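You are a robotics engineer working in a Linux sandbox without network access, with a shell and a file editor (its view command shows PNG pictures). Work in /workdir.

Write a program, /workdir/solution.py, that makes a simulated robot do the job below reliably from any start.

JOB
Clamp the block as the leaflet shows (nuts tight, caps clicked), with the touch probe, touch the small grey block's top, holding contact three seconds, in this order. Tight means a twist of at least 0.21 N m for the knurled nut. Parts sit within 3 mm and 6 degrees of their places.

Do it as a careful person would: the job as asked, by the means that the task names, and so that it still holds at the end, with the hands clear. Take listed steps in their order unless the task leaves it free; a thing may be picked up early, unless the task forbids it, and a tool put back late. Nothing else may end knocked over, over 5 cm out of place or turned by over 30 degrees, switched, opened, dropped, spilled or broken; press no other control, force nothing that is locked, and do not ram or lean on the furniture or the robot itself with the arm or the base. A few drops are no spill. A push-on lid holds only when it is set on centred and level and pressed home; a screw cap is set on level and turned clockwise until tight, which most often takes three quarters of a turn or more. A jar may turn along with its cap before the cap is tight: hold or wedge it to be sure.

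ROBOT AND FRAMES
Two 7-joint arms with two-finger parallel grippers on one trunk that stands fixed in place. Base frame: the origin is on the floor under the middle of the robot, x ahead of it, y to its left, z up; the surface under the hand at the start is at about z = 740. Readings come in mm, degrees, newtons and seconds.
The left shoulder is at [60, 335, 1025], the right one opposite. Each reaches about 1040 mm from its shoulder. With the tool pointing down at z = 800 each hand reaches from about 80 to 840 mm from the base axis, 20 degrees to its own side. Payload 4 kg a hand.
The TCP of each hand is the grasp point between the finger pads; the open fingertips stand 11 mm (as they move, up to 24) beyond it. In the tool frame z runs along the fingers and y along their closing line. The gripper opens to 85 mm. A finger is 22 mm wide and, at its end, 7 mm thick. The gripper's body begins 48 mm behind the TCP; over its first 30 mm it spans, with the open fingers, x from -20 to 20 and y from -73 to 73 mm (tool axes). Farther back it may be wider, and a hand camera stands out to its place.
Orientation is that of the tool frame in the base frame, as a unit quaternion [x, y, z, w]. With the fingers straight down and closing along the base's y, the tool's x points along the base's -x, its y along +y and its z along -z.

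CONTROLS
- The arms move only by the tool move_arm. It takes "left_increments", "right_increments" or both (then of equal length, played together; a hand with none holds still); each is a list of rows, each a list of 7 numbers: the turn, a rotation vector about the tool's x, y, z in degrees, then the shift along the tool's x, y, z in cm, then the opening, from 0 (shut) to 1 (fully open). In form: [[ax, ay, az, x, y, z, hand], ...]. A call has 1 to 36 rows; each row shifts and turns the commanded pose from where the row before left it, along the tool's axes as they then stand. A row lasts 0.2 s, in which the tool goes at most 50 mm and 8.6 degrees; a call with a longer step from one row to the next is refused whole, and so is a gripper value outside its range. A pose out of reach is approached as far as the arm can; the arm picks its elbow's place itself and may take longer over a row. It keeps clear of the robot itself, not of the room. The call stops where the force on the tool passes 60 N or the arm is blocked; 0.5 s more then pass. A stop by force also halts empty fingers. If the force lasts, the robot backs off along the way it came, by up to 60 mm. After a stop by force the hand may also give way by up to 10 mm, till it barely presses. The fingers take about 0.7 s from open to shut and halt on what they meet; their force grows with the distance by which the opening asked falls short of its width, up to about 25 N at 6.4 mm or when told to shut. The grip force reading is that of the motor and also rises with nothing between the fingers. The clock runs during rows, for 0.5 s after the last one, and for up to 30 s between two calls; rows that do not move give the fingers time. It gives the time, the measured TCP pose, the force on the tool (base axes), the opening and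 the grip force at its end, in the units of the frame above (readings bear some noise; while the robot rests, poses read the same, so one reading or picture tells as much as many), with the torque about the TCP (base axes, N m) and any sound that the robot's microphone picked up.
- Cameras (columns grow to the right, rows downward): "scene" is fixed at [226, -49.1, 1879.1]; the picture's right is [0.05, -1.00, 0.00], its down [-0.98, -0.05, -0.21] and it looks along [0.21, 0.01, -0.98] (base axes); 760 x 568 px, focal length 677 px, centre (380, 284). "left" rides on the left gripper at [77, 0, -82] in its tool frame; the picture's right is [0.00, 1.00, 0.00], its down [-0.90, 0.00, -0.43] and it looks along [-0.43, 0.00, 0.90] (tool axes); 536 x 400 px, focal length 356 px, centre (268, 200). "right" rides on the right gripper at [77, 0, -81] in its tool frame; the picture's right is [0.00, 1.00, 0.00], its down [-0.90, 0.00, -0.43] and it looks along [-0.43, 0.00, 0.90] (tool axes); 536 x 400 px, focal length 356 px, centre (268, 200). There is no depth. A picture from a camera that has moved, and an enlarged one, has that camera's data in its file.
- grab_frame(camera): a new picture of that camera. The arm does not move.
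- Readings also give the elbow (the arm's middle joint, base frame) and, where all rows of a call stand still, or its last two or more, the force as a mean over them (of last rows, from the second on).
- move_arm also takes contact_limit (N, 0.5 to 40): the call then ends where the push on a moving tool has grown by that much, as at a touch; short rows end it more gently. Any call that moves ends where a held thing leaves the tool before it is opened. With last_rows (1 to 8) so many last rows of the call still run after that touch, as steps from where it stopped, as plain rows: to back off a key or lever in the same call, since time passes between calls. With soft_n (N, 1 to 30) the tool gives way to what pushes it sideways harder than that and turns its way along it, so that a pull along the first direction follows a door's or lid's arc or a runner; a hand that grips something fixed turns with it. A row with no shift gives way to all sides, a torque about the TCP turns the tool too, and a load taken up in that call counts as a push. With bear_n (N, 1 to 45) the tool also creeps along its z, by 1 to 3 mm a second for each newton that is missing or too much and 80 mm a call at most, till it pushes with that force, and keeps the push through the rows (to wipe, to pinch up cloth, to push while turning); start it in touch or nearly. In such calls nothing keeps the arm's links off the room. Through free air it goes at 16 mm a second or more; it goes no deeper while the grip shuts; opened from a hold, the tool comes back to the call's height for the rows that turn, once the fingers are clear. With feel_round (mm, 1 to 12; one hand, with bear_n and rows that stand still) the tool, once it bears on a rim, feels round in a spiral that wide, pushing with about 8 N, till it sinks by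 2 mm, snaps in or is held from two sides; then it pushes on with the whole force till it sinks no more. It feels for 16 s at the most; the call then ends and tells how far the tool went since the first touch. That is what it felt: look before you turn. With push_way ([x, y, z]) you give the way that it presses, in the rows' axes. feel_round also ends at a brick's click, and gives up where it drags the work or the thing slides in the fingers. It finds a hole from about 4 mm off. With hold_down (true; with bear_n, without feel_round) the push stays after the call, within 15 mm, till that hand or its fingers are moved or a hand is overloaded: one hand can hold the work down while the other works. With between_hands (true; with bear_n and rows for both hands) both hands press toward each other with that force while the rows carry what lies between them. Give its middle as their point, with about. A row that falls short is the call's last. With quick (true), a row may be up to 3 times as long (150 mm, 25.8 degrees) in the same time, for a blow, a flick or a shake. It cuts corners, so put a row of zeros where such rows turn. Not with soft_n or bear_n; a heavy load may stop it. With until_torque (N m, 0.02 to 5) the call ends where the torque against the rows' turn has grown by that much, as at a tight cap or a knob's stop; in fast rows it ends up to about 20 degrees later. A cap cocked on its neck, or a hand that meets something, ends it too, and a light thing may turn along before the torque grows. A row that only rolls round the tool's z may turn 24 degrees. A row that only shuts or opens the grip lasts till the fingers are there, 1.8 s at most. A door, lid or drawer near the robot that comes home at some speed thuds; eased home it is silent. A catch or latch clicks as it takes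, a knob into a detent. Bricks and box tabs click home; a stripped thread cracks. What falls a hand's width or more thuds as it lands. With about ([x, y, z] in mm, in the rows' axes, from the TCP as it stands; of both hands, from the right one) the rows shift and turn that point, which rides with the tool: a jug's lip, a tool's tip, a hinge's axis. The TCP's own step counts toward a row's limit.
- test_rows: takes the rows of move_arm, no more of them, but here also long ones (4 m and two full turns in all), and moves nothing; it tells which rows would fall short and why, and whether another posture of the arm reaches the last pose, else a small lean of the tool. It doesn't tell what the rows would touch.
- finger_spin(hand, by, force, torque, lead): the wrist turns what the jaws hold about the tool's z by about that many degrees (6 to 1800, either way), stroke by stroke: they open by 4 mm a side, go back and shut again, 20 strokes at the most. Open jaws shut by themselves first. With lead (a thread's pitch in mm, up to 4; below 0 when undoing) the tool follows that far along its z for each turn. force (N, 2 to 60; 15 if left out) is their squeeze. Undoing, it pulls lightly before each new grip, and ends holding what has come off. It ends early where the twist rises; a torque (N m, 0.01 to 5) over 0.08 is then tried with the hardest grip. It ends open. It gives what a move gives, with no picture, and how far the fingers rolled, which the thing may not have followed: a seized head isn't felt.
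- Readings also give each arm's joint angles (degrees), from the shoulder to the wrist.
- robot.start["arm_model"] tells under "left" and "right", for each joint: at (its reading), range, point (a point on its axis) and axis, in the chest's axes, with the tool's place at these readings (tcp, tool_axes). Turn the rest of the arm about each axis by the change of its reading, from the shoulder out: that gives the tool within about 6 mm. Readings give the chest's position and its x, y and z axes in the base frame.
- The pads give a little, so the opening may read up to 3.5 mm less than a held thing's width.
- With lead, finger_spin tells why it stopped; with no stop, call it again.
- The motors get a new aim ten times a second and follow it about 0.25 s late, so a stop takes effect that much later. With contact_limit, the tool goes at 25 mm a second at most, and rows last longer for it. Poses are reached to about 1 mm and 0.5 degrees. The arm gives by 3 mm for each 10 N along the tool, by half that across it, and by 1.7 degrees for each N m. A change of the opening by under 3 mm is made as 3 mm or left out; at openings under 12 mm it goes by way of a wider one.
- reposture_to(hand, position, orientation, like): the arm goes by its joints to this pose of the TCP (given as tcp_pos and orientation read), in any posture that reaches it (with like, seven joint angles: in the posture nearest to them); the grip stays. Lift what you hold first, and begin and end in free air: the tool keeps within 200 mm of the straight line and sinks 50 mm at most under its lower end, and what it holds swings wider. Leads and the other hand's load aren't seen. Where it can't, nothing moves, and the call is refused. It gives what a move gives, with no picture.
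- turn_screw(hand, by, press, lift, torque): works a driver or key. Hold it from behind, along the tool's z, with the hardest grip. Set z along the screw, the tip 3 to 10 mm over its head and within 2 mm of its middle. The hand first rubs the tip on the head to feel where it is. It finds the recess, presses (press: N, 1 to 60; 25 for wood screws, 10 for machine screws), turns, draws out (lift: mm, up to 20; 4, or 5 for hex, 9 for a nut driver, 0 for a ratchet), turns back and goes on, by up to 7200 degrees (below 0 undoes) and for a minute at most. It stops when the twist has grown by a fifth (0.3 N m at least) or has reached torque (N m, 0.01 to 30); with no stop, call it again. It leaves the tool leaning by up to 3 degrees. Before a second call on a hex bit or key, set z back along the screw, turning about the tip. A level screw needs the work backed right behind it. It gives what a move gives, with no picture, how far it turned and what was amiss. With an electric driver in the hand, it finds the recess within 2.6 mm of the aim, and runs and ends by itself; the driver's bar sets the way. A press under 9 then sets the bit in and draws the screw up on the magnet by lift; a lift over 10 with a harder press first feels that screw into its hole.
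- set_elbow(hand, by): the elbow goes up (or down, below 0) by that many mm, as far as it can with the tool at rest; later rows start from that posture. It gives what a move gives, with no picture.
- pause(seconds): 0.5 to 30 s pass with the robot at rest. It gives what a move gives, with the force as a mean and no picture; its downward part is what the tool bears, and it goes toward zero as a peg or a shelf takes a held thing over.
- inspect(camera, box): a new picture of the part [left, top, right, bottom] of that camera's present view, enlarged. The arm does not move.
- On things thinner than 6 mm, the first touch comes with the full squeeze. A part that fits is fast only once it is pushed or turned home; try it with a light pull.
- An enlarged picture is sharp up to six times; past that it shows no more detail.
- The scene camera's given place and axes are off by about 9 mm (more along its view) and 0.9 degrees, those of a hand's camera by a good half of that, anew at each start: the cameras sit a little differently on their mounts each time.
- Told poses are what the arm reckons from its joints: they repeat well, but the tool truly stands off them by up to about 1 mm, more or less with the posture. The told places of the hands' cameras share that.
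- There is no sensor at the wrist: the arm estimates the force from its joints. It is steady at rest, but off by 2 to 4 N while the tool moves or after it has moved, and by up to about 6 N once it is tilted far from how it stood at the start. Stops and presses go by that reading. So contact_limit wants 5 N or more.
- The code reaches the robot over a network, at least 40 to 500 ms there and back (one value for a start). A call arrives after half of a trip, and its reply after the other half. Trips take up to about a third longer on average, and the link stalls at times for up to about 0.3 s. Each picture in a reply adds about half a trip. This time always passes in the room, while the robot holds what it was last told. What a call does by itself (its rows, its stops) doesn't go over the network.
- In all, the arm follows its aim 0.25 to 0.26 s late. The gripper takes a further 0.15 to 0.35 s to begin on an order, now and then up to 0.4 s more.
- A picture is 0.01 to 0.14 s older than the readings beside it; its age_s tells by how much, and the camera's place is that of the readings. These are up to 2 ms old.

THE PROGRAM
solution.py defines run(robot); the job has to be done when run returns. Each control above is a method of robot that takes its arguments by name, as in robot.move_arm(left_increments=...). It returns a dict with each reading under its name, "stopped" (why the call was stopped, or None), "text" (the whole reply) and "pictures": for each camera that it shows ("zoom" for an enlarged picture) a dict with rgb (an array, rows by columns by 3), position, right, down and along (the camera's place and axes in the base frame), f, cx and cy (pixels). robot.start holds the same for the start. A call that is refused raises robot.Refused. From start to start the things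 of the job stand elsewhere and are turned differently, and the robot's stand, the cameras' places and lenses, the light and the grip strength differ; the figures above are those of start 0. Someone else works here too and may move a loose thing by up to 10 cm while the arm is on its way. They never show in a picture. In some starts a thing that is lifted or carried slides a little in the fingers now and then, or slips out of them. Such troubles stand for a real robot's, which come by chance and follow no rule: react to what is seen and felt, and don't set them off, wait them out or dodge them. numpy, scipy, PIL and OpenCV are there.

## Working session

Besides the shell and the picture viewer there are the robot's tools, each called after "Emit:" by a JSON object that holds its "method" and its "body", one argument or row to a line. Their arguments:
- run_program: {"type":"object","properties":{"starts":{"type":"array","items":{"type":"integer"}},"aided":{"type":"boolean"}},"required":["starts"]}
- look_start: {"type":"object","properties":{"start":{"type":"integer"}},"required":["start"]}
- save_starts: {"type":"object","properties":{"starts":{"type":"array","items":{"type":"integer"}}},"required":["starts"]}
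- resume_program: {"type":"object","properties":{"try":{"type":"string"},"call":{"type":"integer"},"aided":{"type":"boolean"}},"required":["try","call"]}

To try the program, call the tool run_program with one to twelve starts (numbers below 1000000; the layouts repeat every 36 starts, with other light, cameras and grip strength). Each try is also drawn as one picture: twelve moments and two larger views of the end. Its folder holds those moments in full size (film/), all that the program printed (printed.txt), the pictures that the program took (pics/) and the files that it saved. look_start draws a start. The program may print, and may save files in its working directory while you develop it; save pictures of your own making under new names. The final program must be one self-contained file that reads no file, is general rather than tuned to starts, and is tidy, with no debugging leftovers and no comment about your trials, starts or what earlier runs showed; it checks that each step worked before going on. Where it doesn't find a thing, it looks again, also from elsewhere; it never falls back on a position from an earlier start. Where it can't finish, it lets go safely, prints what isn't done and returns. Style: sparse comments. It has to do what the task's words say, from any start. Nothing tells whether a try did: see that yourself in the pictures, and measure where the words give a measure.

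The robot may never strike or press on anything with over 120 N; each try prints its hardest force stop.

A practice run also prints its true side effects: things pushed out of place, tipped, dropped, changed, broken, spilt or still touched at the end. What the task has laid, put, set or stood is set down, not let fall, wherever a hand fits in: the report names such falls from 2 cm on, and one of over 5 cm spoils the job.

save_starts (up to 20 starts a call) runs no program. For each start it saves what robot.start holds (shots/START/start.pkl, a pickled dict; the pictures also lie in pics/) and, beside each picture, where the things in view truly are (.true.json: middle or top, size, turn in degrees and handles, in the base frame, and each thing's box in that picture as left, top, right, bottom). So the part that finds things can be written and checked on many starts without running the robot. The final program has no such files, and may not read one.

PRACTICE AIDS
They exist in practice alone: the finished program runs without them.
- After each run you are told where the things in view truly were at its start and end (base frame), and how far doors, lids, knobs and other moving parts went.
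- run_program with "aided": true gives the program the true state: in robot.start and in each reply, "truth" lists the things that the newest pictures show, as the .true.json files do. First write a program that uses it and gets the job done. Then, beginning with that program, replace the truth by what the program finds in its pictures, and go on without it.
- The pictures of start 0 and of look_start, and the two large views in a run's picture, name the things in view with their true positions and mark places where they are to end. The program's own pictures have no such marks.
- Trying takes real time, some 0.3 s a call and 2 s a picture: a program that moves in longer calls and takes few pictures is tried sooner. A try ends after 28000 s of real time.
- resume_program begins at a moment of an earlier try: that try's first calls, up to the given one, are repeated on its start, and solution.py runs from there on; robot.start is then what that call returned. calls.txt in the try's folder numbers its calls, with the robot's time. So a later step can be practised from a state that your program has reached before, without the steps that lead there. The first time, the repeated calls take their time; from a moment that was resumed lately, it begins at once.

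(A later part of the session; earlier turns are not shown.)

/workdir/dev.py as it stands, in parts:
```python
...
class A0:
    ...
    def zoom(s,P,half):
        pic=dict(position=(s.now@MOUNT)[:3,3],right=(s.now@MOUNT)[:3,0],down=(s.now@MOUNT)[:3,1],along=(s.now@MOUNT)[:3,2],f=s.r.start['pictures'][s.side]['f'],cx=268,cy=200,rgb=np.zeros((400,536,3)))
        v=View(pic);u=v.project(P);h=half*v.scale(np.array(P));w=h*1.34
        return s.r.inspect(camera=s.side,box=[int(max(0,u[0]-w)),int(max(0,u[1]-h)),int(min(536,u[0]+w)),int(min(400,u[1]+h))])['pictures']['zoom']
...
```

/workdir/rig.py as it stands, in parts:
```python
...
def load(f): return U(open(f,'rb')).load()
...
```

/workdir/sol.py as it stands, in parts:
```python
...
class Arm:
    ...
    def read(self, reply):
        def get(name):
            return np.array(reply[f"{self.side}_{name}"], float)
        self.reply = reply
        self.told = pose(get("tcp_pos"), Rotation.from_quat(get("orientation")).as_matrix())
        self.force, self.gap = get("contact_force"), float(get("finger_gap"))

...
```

View /workdir/v/b.png

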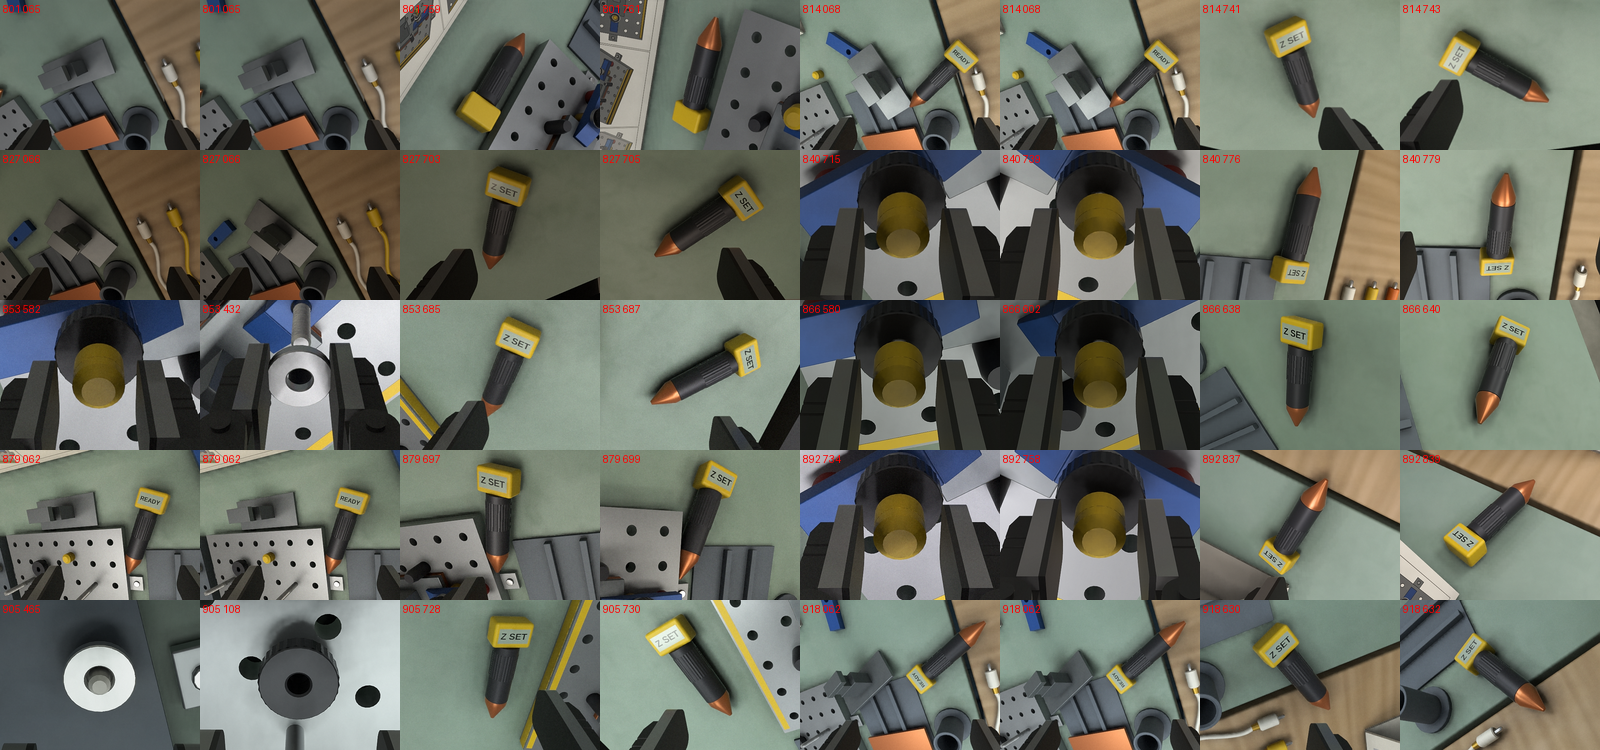

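```bash
cd /workdir && cat > proof2.py <<'EOF'
"""per run: the last wide hand-camera picture of the fixture, and the last close-up at each cap seat"""
import sys,glob,os,json,numpy as np
from PIL import Image,ImageDraw
PL=dict(zip(map(int,sys.argv[2::3]),zip(map(int,sys.argv[3::3]),map(int,sys.argv[4::3]))))
rows=[]
for r in sorted(glob.glob(f'runs/{sys.argv[1]}_*')):
    n=int(r.split('start')[1]); px,py=PL[n]
    ps=sorted(glob.glob(r+'/pics/*zoom.png'),key=lambda f:int(os.path.basename(f).split('_')[0]))
    def cam(p):
        j=json.load(open(p[:-4]+'.json')); return j.get('camera',j) if isinstance(j.get('camera'),dict) else j
    pick=[]
    for s in (70,-70):
        last=None
        for p in ps:
            j=cam(p); w,h=Image.open(p).size; d=np.array([px,py+s,815])-j['position']
            z=d@j['along']; u=j['f']*(d@j['right'])/z+j['cx']; v=j['f']*(d@j['down'])/z+j['cy']
            if 0<z<200 and j['f']>900 and abs(u-w/2)<w/6 and abs(v-h/2)<h/5: last=p
        pick.append(last or ps[0])
    rows.append((n,pick))
W,H=260,195
sheet=Image.new('RGB',(W*6,H*((len(rows)+2)//3)))
for k,(n,pp) in enumerate(rows):
    for i,p in enumerate(pp):
        im=Image.open(p).convert('RGB').resize((W,H),Image.LANCZOS); ImageDraw.Draw(im).text((3,3),f'{n} '+os.path.basename(p)[:-9],fill=(255,0,0)); sheet.paste(im,(W*(i+2*(k%3)),H*(k//3)))
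sheet.save('v/b.png')
EOF
python3 proof2.py 033 801 595 -20 814 595 80 827 595 30 840 545 -20 853 545 80 866 645 80 879 545 80 892 645 -20 905 595 -20 918 595 80; tail -130 runs/033_start801/calls.txt | awk '{printf "%s:%s:%s ",$1,$2,$4}'; ls runs/033_start801/pics/*.png | sed 's/.*\///' | sort -n | tail -45 | tr '\n' ' '
```

```text
577:1321.7:move_arm 578:1322.0:inspect 579:1323.1:move_arm 580:1326.2:move_arm 581:1326.4:inspect 582:1328.1:move_arm 583:1329.9:move_arm 584:1331.2:move_arm 585:1332.7:move_arm 586:1334.1:move_arm 587:1337.3:move_arm 588:1338.4:move_arm 589:1338.7:inspect 590:1339.2:grab_frame 591:1340.9:move_arm 592:1343.0:move_arm 593:1344.0:move_arm 594:1345.7:move_arm 595:1348.2:move_arm 596:1350.0:move_arm 597:1351.5:move_arm 598:1352.5:move_arm 599:1352.7:inspect 600:1353.8:move_arm 601:1362.0:move_arm 602:1363.1:move_arm 603:1367.7:move_arm 604:1368.0:inspect 605:1369.5:move_arm 606:1371.0:move_arm 607:1373.1:move_arm 608:1374.5:move_arm 609:1376.2:move_arm 610:1377.4:move_arm 611:1381.2:move_arm 612:1381.5:grab_frame 613:1383.6:move_arm 614:1383.9:grab_frame 615:1387.1:move_arm 616:1387.3:grab_frame 617:1392.4:move_arm 618:1392.6:grab_frame 619:1397.2:move_arm 620:1397.5:grab_frame 621:1400.4:move_arm 622:1400.7:grab_frame 623:1402.5:move_arm 624:1402.8:grab_frame 625:1405.1:move_arm 626:1405.3:grab_frame 627:1406.9:move_arm 628:1407.2:grab_frame 629:1408.7:move_arm 630:1409.0:grab_frame 631:1410.9:move_arm 632:1411.1:grab_frame 633:1413.2:move_arm 634:1416.7:move_arm 635:1416.9:grab_frame 636:1419.2:move_arm 637:1419.4:grab_frame 638:1422.5:move_arm 639:1422.8:grab_frame 640:1428.0:move_arm 641:1428.2:grab_frame 642:1432.2:move_arm 643:1432.4:grab_frame 644:1434.9:move_arm 645:1435.1:grab_frame 646:1436.9:move_arm 647:1437.2:grab_frame 648:1439.6:move_arm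 649:1439.9:grab_frame 650:1441.4:move_arm 651:1441.7:grab_frame 652:1443.2:move_arm 653:1443.4:grab_frame 654:1445.3:move_arm 655:1445.6:grab_frame 656:1450.6:move_arm 657:1450.8:inspect 658:1453.9:move_arm 659:1454.1:inspect 660:1458.4:move_arm 661:1461.6:move_arm 662:1461.9:inspect 663:1468.1:move_arm 664:1472.3:move_arm 665:1472.6:inspect 666:1474.1:move_arm 667:1476.5:move_arm 668:1478.0:move_arm 669:1479.6:move_arm 670:1481.0:move_arm 671:1486.4:move_arm 672:1487.5:move_arm 673:1487.8:inspect 674:1488.4:grab_frame 675:1491.5:move_arm 676:1493.2:pause 677:1496.3:move_arm 678:1497.5:pause 679:1498.4:move_arm 680:1499.7:pause 681:1500.7:move_arm 682:1502.0:pause 683:1502.9:move_arm 684:1504.1:pause 685:1505.1:move_arm 686:1506.3:pause 687:1508.1:pause 688:1509.9:pause 689:1511.6:pause 690:1513.4:pause 691:1514.7:move_arm 692:1520.3:move_arm 693:1520.6:inspect 694:1522.5:move_arm 695:1524.6:move_arm 696:1526.0:move_arm 697:1527.3:move_arm 698:1528.7:move_arm 699:1531.2:move_arm 700:1531.5:inspect 701:1534.2:move_arm 702:1534.4:inspect 703:1538.5:move_arm 704:1541.9:move_arm 705:1542.1:inspect 706:1545.8:move_arm 563_zoom.png 571_zoom.png 572_left.png 614_zoom.png 616_zoom.png 624_zoom.png 625_left.png 634_zoom.png 637_zoom.png 645_zoom.png 646_left.png 656_zoom.png 661_zoom.png 669_right.png 671_right.png 673_right.png 675_right.png 677_right.png 679_right.png 681_right.png 683_right.png 685_right.png 687_right.png 689_right.png 692_left.png 694_left.png 697_left.png 699_left.png 701_left.png 703_left.png 705_left.png 707_left.png 709_left.png 711_left.png 713_left.png 715_zoom.png 717_zoom.png 720_zoom.png 723_zoom.png 731_zoom.png 732_left.png 752_zoom.png 759_zoom.png 761_zoom.png 764_zoom.png 
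```

View /workdir/v/b.png

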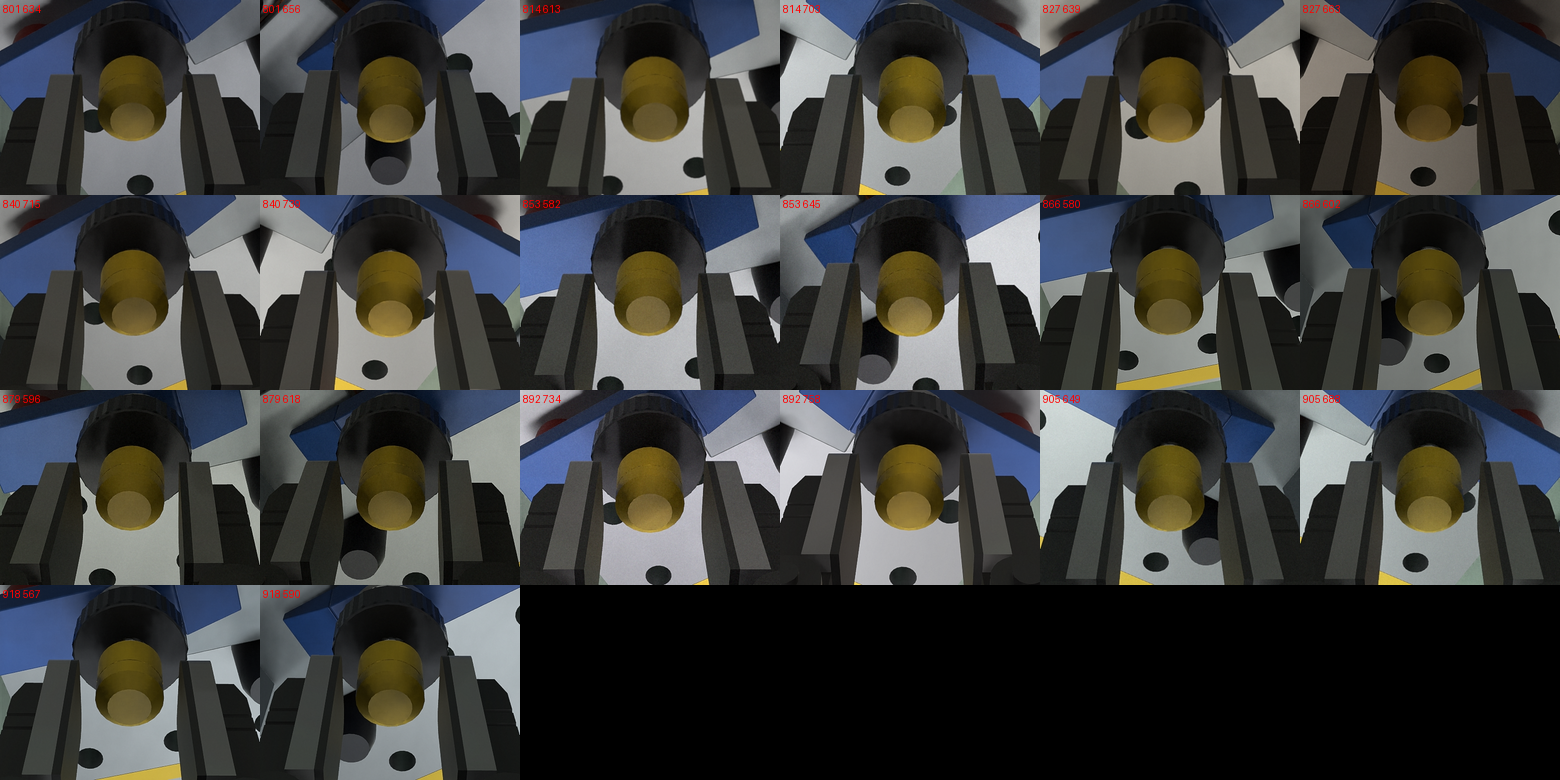

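```bash
cd /workdir && cat pics.py; python3 pics.py 033_start801 661 715 723 731 732 752 759 764; cp v/b.png v/c.png; ls runs/033_start905/pics/*.png | sed 's/.*\///' | sort -n | awk -F_ '$1>230 && $1<420' | tr '\n' ' '
```

```text
import sys,glob
from PIL import Image,ImageDraw
r=sys.argv[1]; ids=sys.argv[2:]; W=3;H=(len(ids)+W-1)//W
sheet=Image.new('RGB',(536*W,400*H))
for i,k in enumerate(ids):
    p=glob.glob(f'runs/{r}/pics/{int(k):03d}_*.png')[0]
    im=Image.open(p).convert('RGB').resize((536,400)); ImageDraw.Draw(im).text((4,4),p.split('/')[-1],fill=(255,255,0)); sheet.paste(im,(536*(i%W),400*(i//W)))
sheet.save('v/b.png')
239_zoom.png 242_zoom.png 251_zoom.png 252_right.png 262_zoom.png 264_zoom.png 272_zoom.png 273_right.png 283_zoom.png 285_zoom.png 294_zoom.png 295_right.png 304_zoom.png 306_zoom.png 308_zoom.png 311_zoom.png 314_zoom.png 330_zoom.png 332_zoom.png 334_zoom.png 336_zoom.png 345_zoom.png 346_left.png 355_zoom.png 359_zoom.png 367_zoom.png 368_left.png 377_zoom.png 379_zoom.png 388_zoom.png 389_left.png 398_zoom.png 401_zoom.png 409_zoom.png 410_left.png 419_zoom.png 
```

View /workdir/v/c.png

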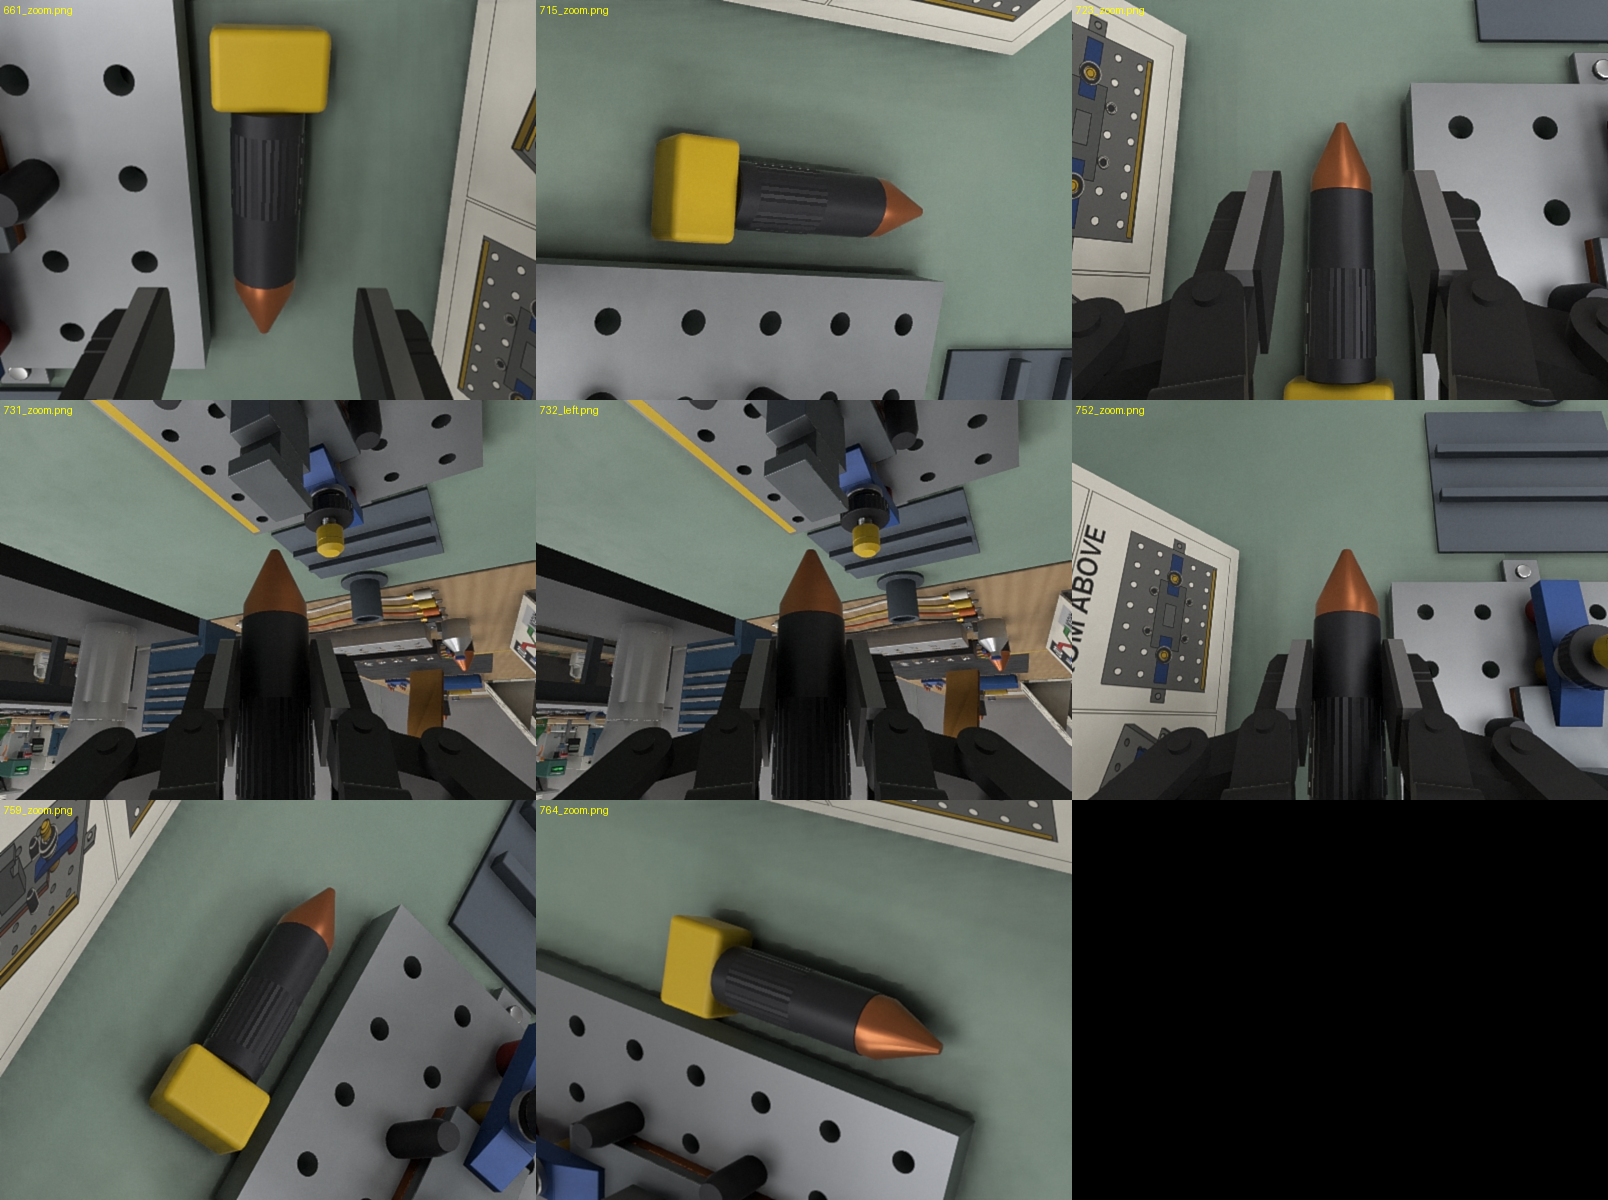

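```bash
cd /workdir && python3 pics.py 033_start905 283 294 295 304 306 308 311 314 330 332 336 346; sed -n 255,325p runs/033_start905/calls.txt | awk '{printf "%s:%s:%s ",$1,$2,$4}'
```

```text
255:447.4:inspect 256:448.0:grab_frame 257:449.8:move_arm 258:451.9:move_arm 259:453.7:move_arm 260:455.8:move_arm 261:457.0:move_arm 262:458.4:move_arm 263:459.4:move_arm 264:460.4:move_arm 265:460.6:inspect 266:462.8:move_arm 267:463.1:inspect 268:466.5:move_arm 269:466.8:inspect 270:470.6:move_arm 271:470.9:inspect 272:476.0:move_arm 273:479.8:move_arm 274:480.1:inspect 275:481.5:move_arm 276:484.3:move_arm 277:485.7:move_arm 278:486.7:move_arm 279:488.5:move_arm 280:489.4:move_arm 281:491.1:move_arm 282:494.4:move_arm 283:495.8:move_arm 284:500.9:move_arm 285:502.3:move_arm 286:503.7:move_arm 287:504.9:move_arm 288:506.8:move_arm 289:507.1:inspect 290:509.2:move_arm 291:509.5:inspect 292:513.7:move_arm 293:514.0:inspect 294:519.0:move_arm 295:519.3:inspect 296:520.7:move_arm 297:523.5:move_arm 298:525.1:move_arm 299:526.7:move_arm 300:528.1:move_arm 301:530.9:move_arm 302:532.0:move_arm 303:532.3:inspect 304:532.9:grab_frame 305:534.6:move_arm 306:536.8:move_arm 307:538.8:move_arm 308:540.5:move_arm 309:542.3:move_arm 310:543.7:move_arm 311:544.7:move_arm 312:545.7:move_arm 313:546.0:inspect 314:547.2:move_arm 315:552.1:move_arm 316:552.3:inspect 317:553.9:move_arm 318:555.5:move_arm 319:556.9:move_arm 320:558.4:move_arm 321:559.8:move_arm 322:561.8:move_arm 323:563.2:move_arm 324:563.5:inspect 325:564.1:grab_frame 
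```

View /workdir/v/b.png

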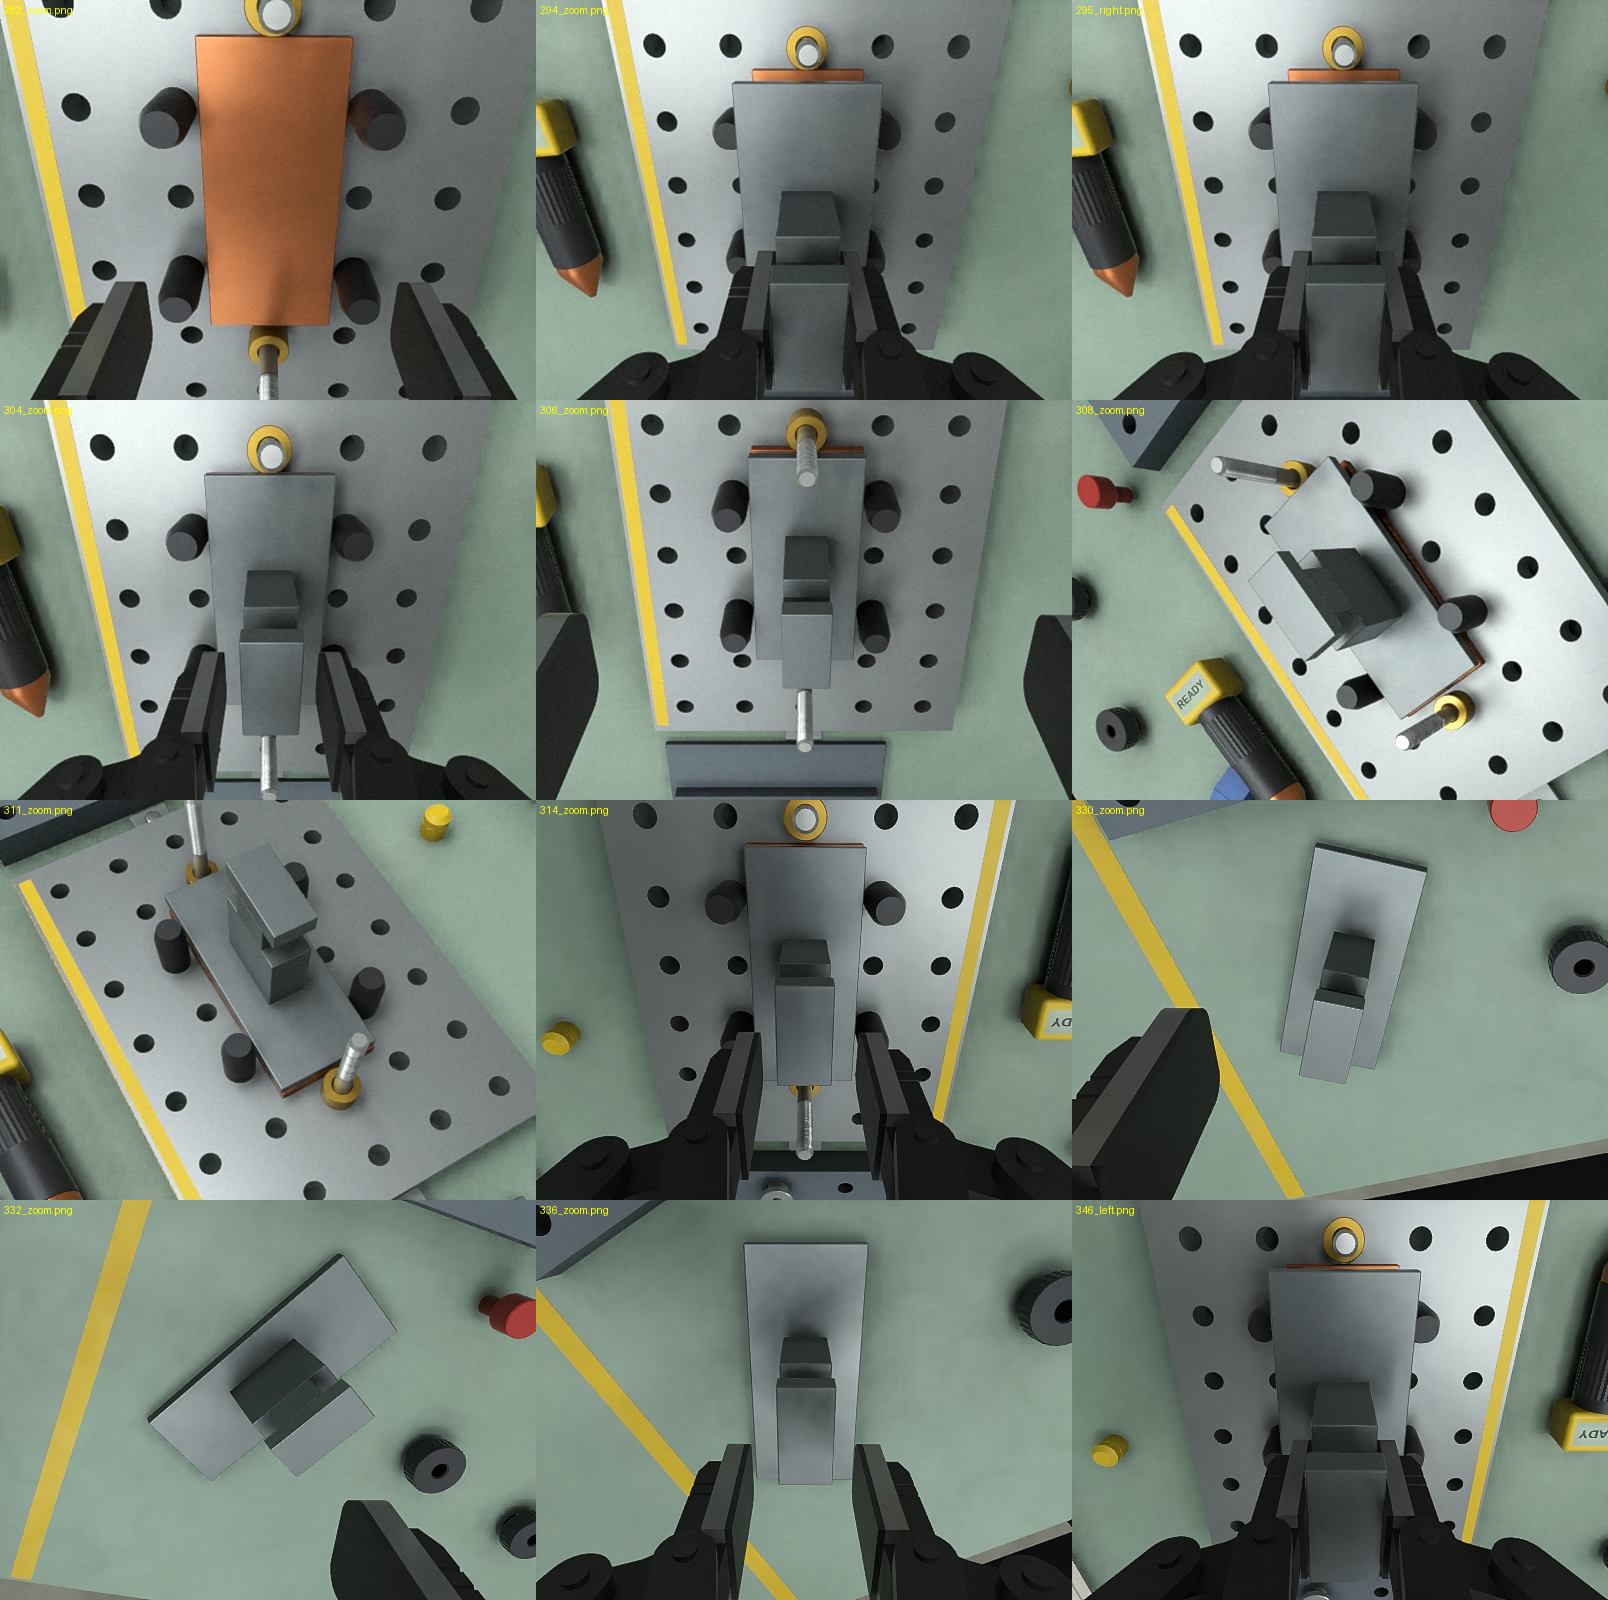

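```bash
cd /workdir && cat > proof3.py <<'EOF'
"""per run: late wide pictures, cropped on each clamp stack from the side that shows it best"""
import sys,glob,os,json,numpy as np
from PIL import Image,ImageDraw
PL=dict(zip(map(int,sys.argv[2::3]),zip(map(int,sys.argv[3::3]),map(int,sys.argv[4::3]))))
rows=[]
for r in sorted(glob.glob(f'runs/{sys.argv[1]}_*')):
    n=int(r.split('start')[1]); px,py=PL[n]
    ps=sorted(glob.glob(r+'/pics/*.png'),key=lambda f:int(os.path.basename(f).split('_')[0]))
    def cam(p):
        j=json.load(open(p[:-4]+'.json')); return j.get('camera',j) if isinstance(j.get('camera'),dict) else j
    pick=[]
    for s in (1,-1):
        c=[]
        for k,p in enumerate(ps):
            if 'scene' in p or 'zoom' not in p: continue
            j=cam(p); w,h=Image.open(p).size; d=np.array([px,py+77*s,776])-j['position']
            z=d@j['along']; u=j['f']*(d@j['right'])/z+j['cx']; v=j['f']*(d@j['down'])/z+j['cy']
            if 250<z<350 and abs(u-w/2)<12 and abs(v-h/2)<12: c.append(p)
        pick+=(c[-2:] if len(c)>1 else ps[:2])
    rows.append((n,pick))
W,H=200,150
sheet=Image.new('RGB',(W*8,H*((len(rows)+1)//2)))
for k,(n,pp) in enumerate(rows):
    for i,p in enumerate(pp):
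        im=Image.open(p).convert('RGB').resize((W,H),Image.LANCZOS); ImageDraw.Draw(im).text((3,3),f'{n} '+os.path.basename(p)[:-9],fill=(255,0,0)); sheet.paste(im,(W*(i+4*(k%2)),H*(k//2)))
sheet.save('v/b.png')
EOF
python3 proof3.py 033 801 595 -20 814 595 80 827 595 30 840 545 -20 853 545 80 866 645 80 879 545 80 892 645 -20 905 595 -20 918 595 80; for r in runs/033_*; do echo $r: $(cat $r/printed.txt | tr '\n' ';'); cmp $r/solution.py solution.py; done
```

```text
runs/033_start801: Setback: touch probe: slipped out of the hand;
runs/033_start814: Setback: spatter cap: the fingers did not close on it;
runs/033_start827:
runs/033_start840: Setback: locating pin: slipped out of the hand;Setback: knurled nut: slipped out of the hand;
runs/033_start853:
runs/033_start866:
runs/033_start879:
runs/033_start892: Setback: knurled nut: slipped out of the hand;
runs/033_start905: Setback: grey block: not home;Setback: grey block: stuck;Setback: spatter cap: not where it was;
runs/033_start918:
```

View /workdir/v/b.png

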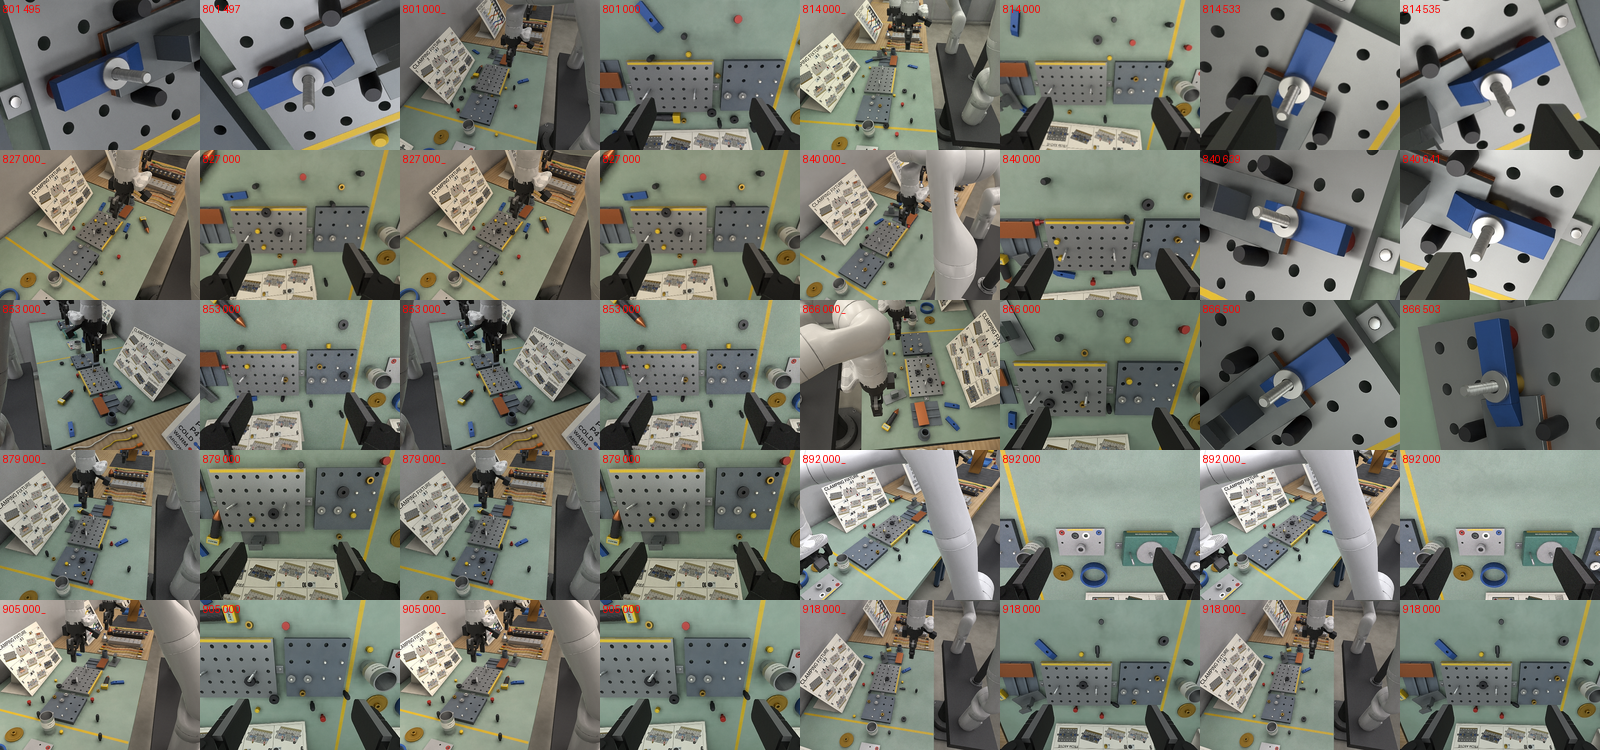

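```bash
cd /workdir && python3 - <<'EOF'
s=open('proof3.py').read()
s=s.replace("if 250<z<350 and abs(u-w/2)<12 and abs(v-h/2)<12: c.append(p)","if 240<z<360 and abs(u-w/2)<w/5 and abs(v-h/2)<h/4 and np.hypot(d[0],d[1])<0.85*abs(d[2]): c.append(p)")
open('proof3.py','w').write(s)
EOF
python3 proof3.py 033 801 595 -20 814 595 80 827 595 30 840 545 -20 853 545 80 866 645 80 879 545 80 892 645 -20 905 595 -20 918 595 80
```

```text
(no output)
```

View /workdir/v/b.png

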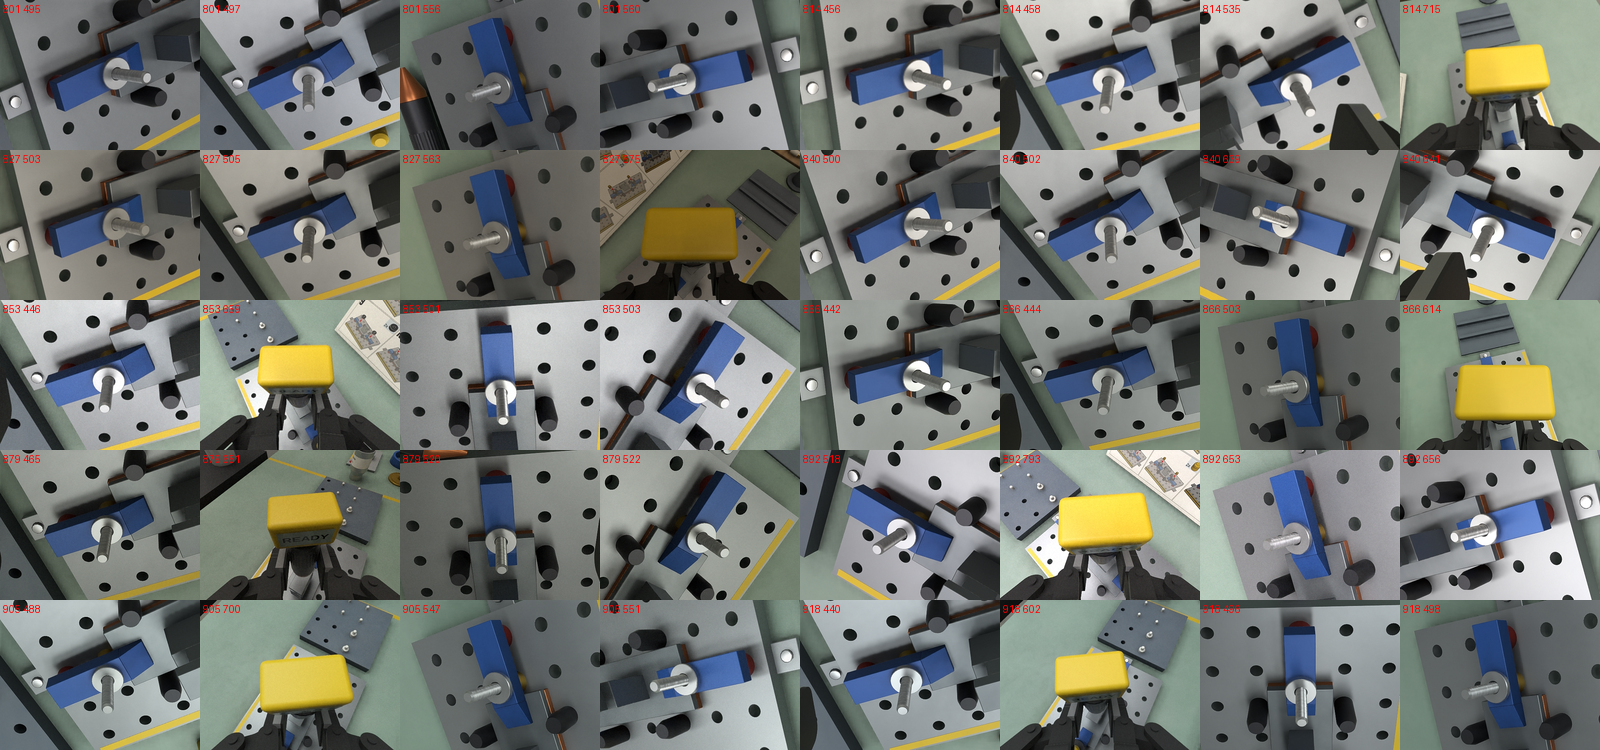

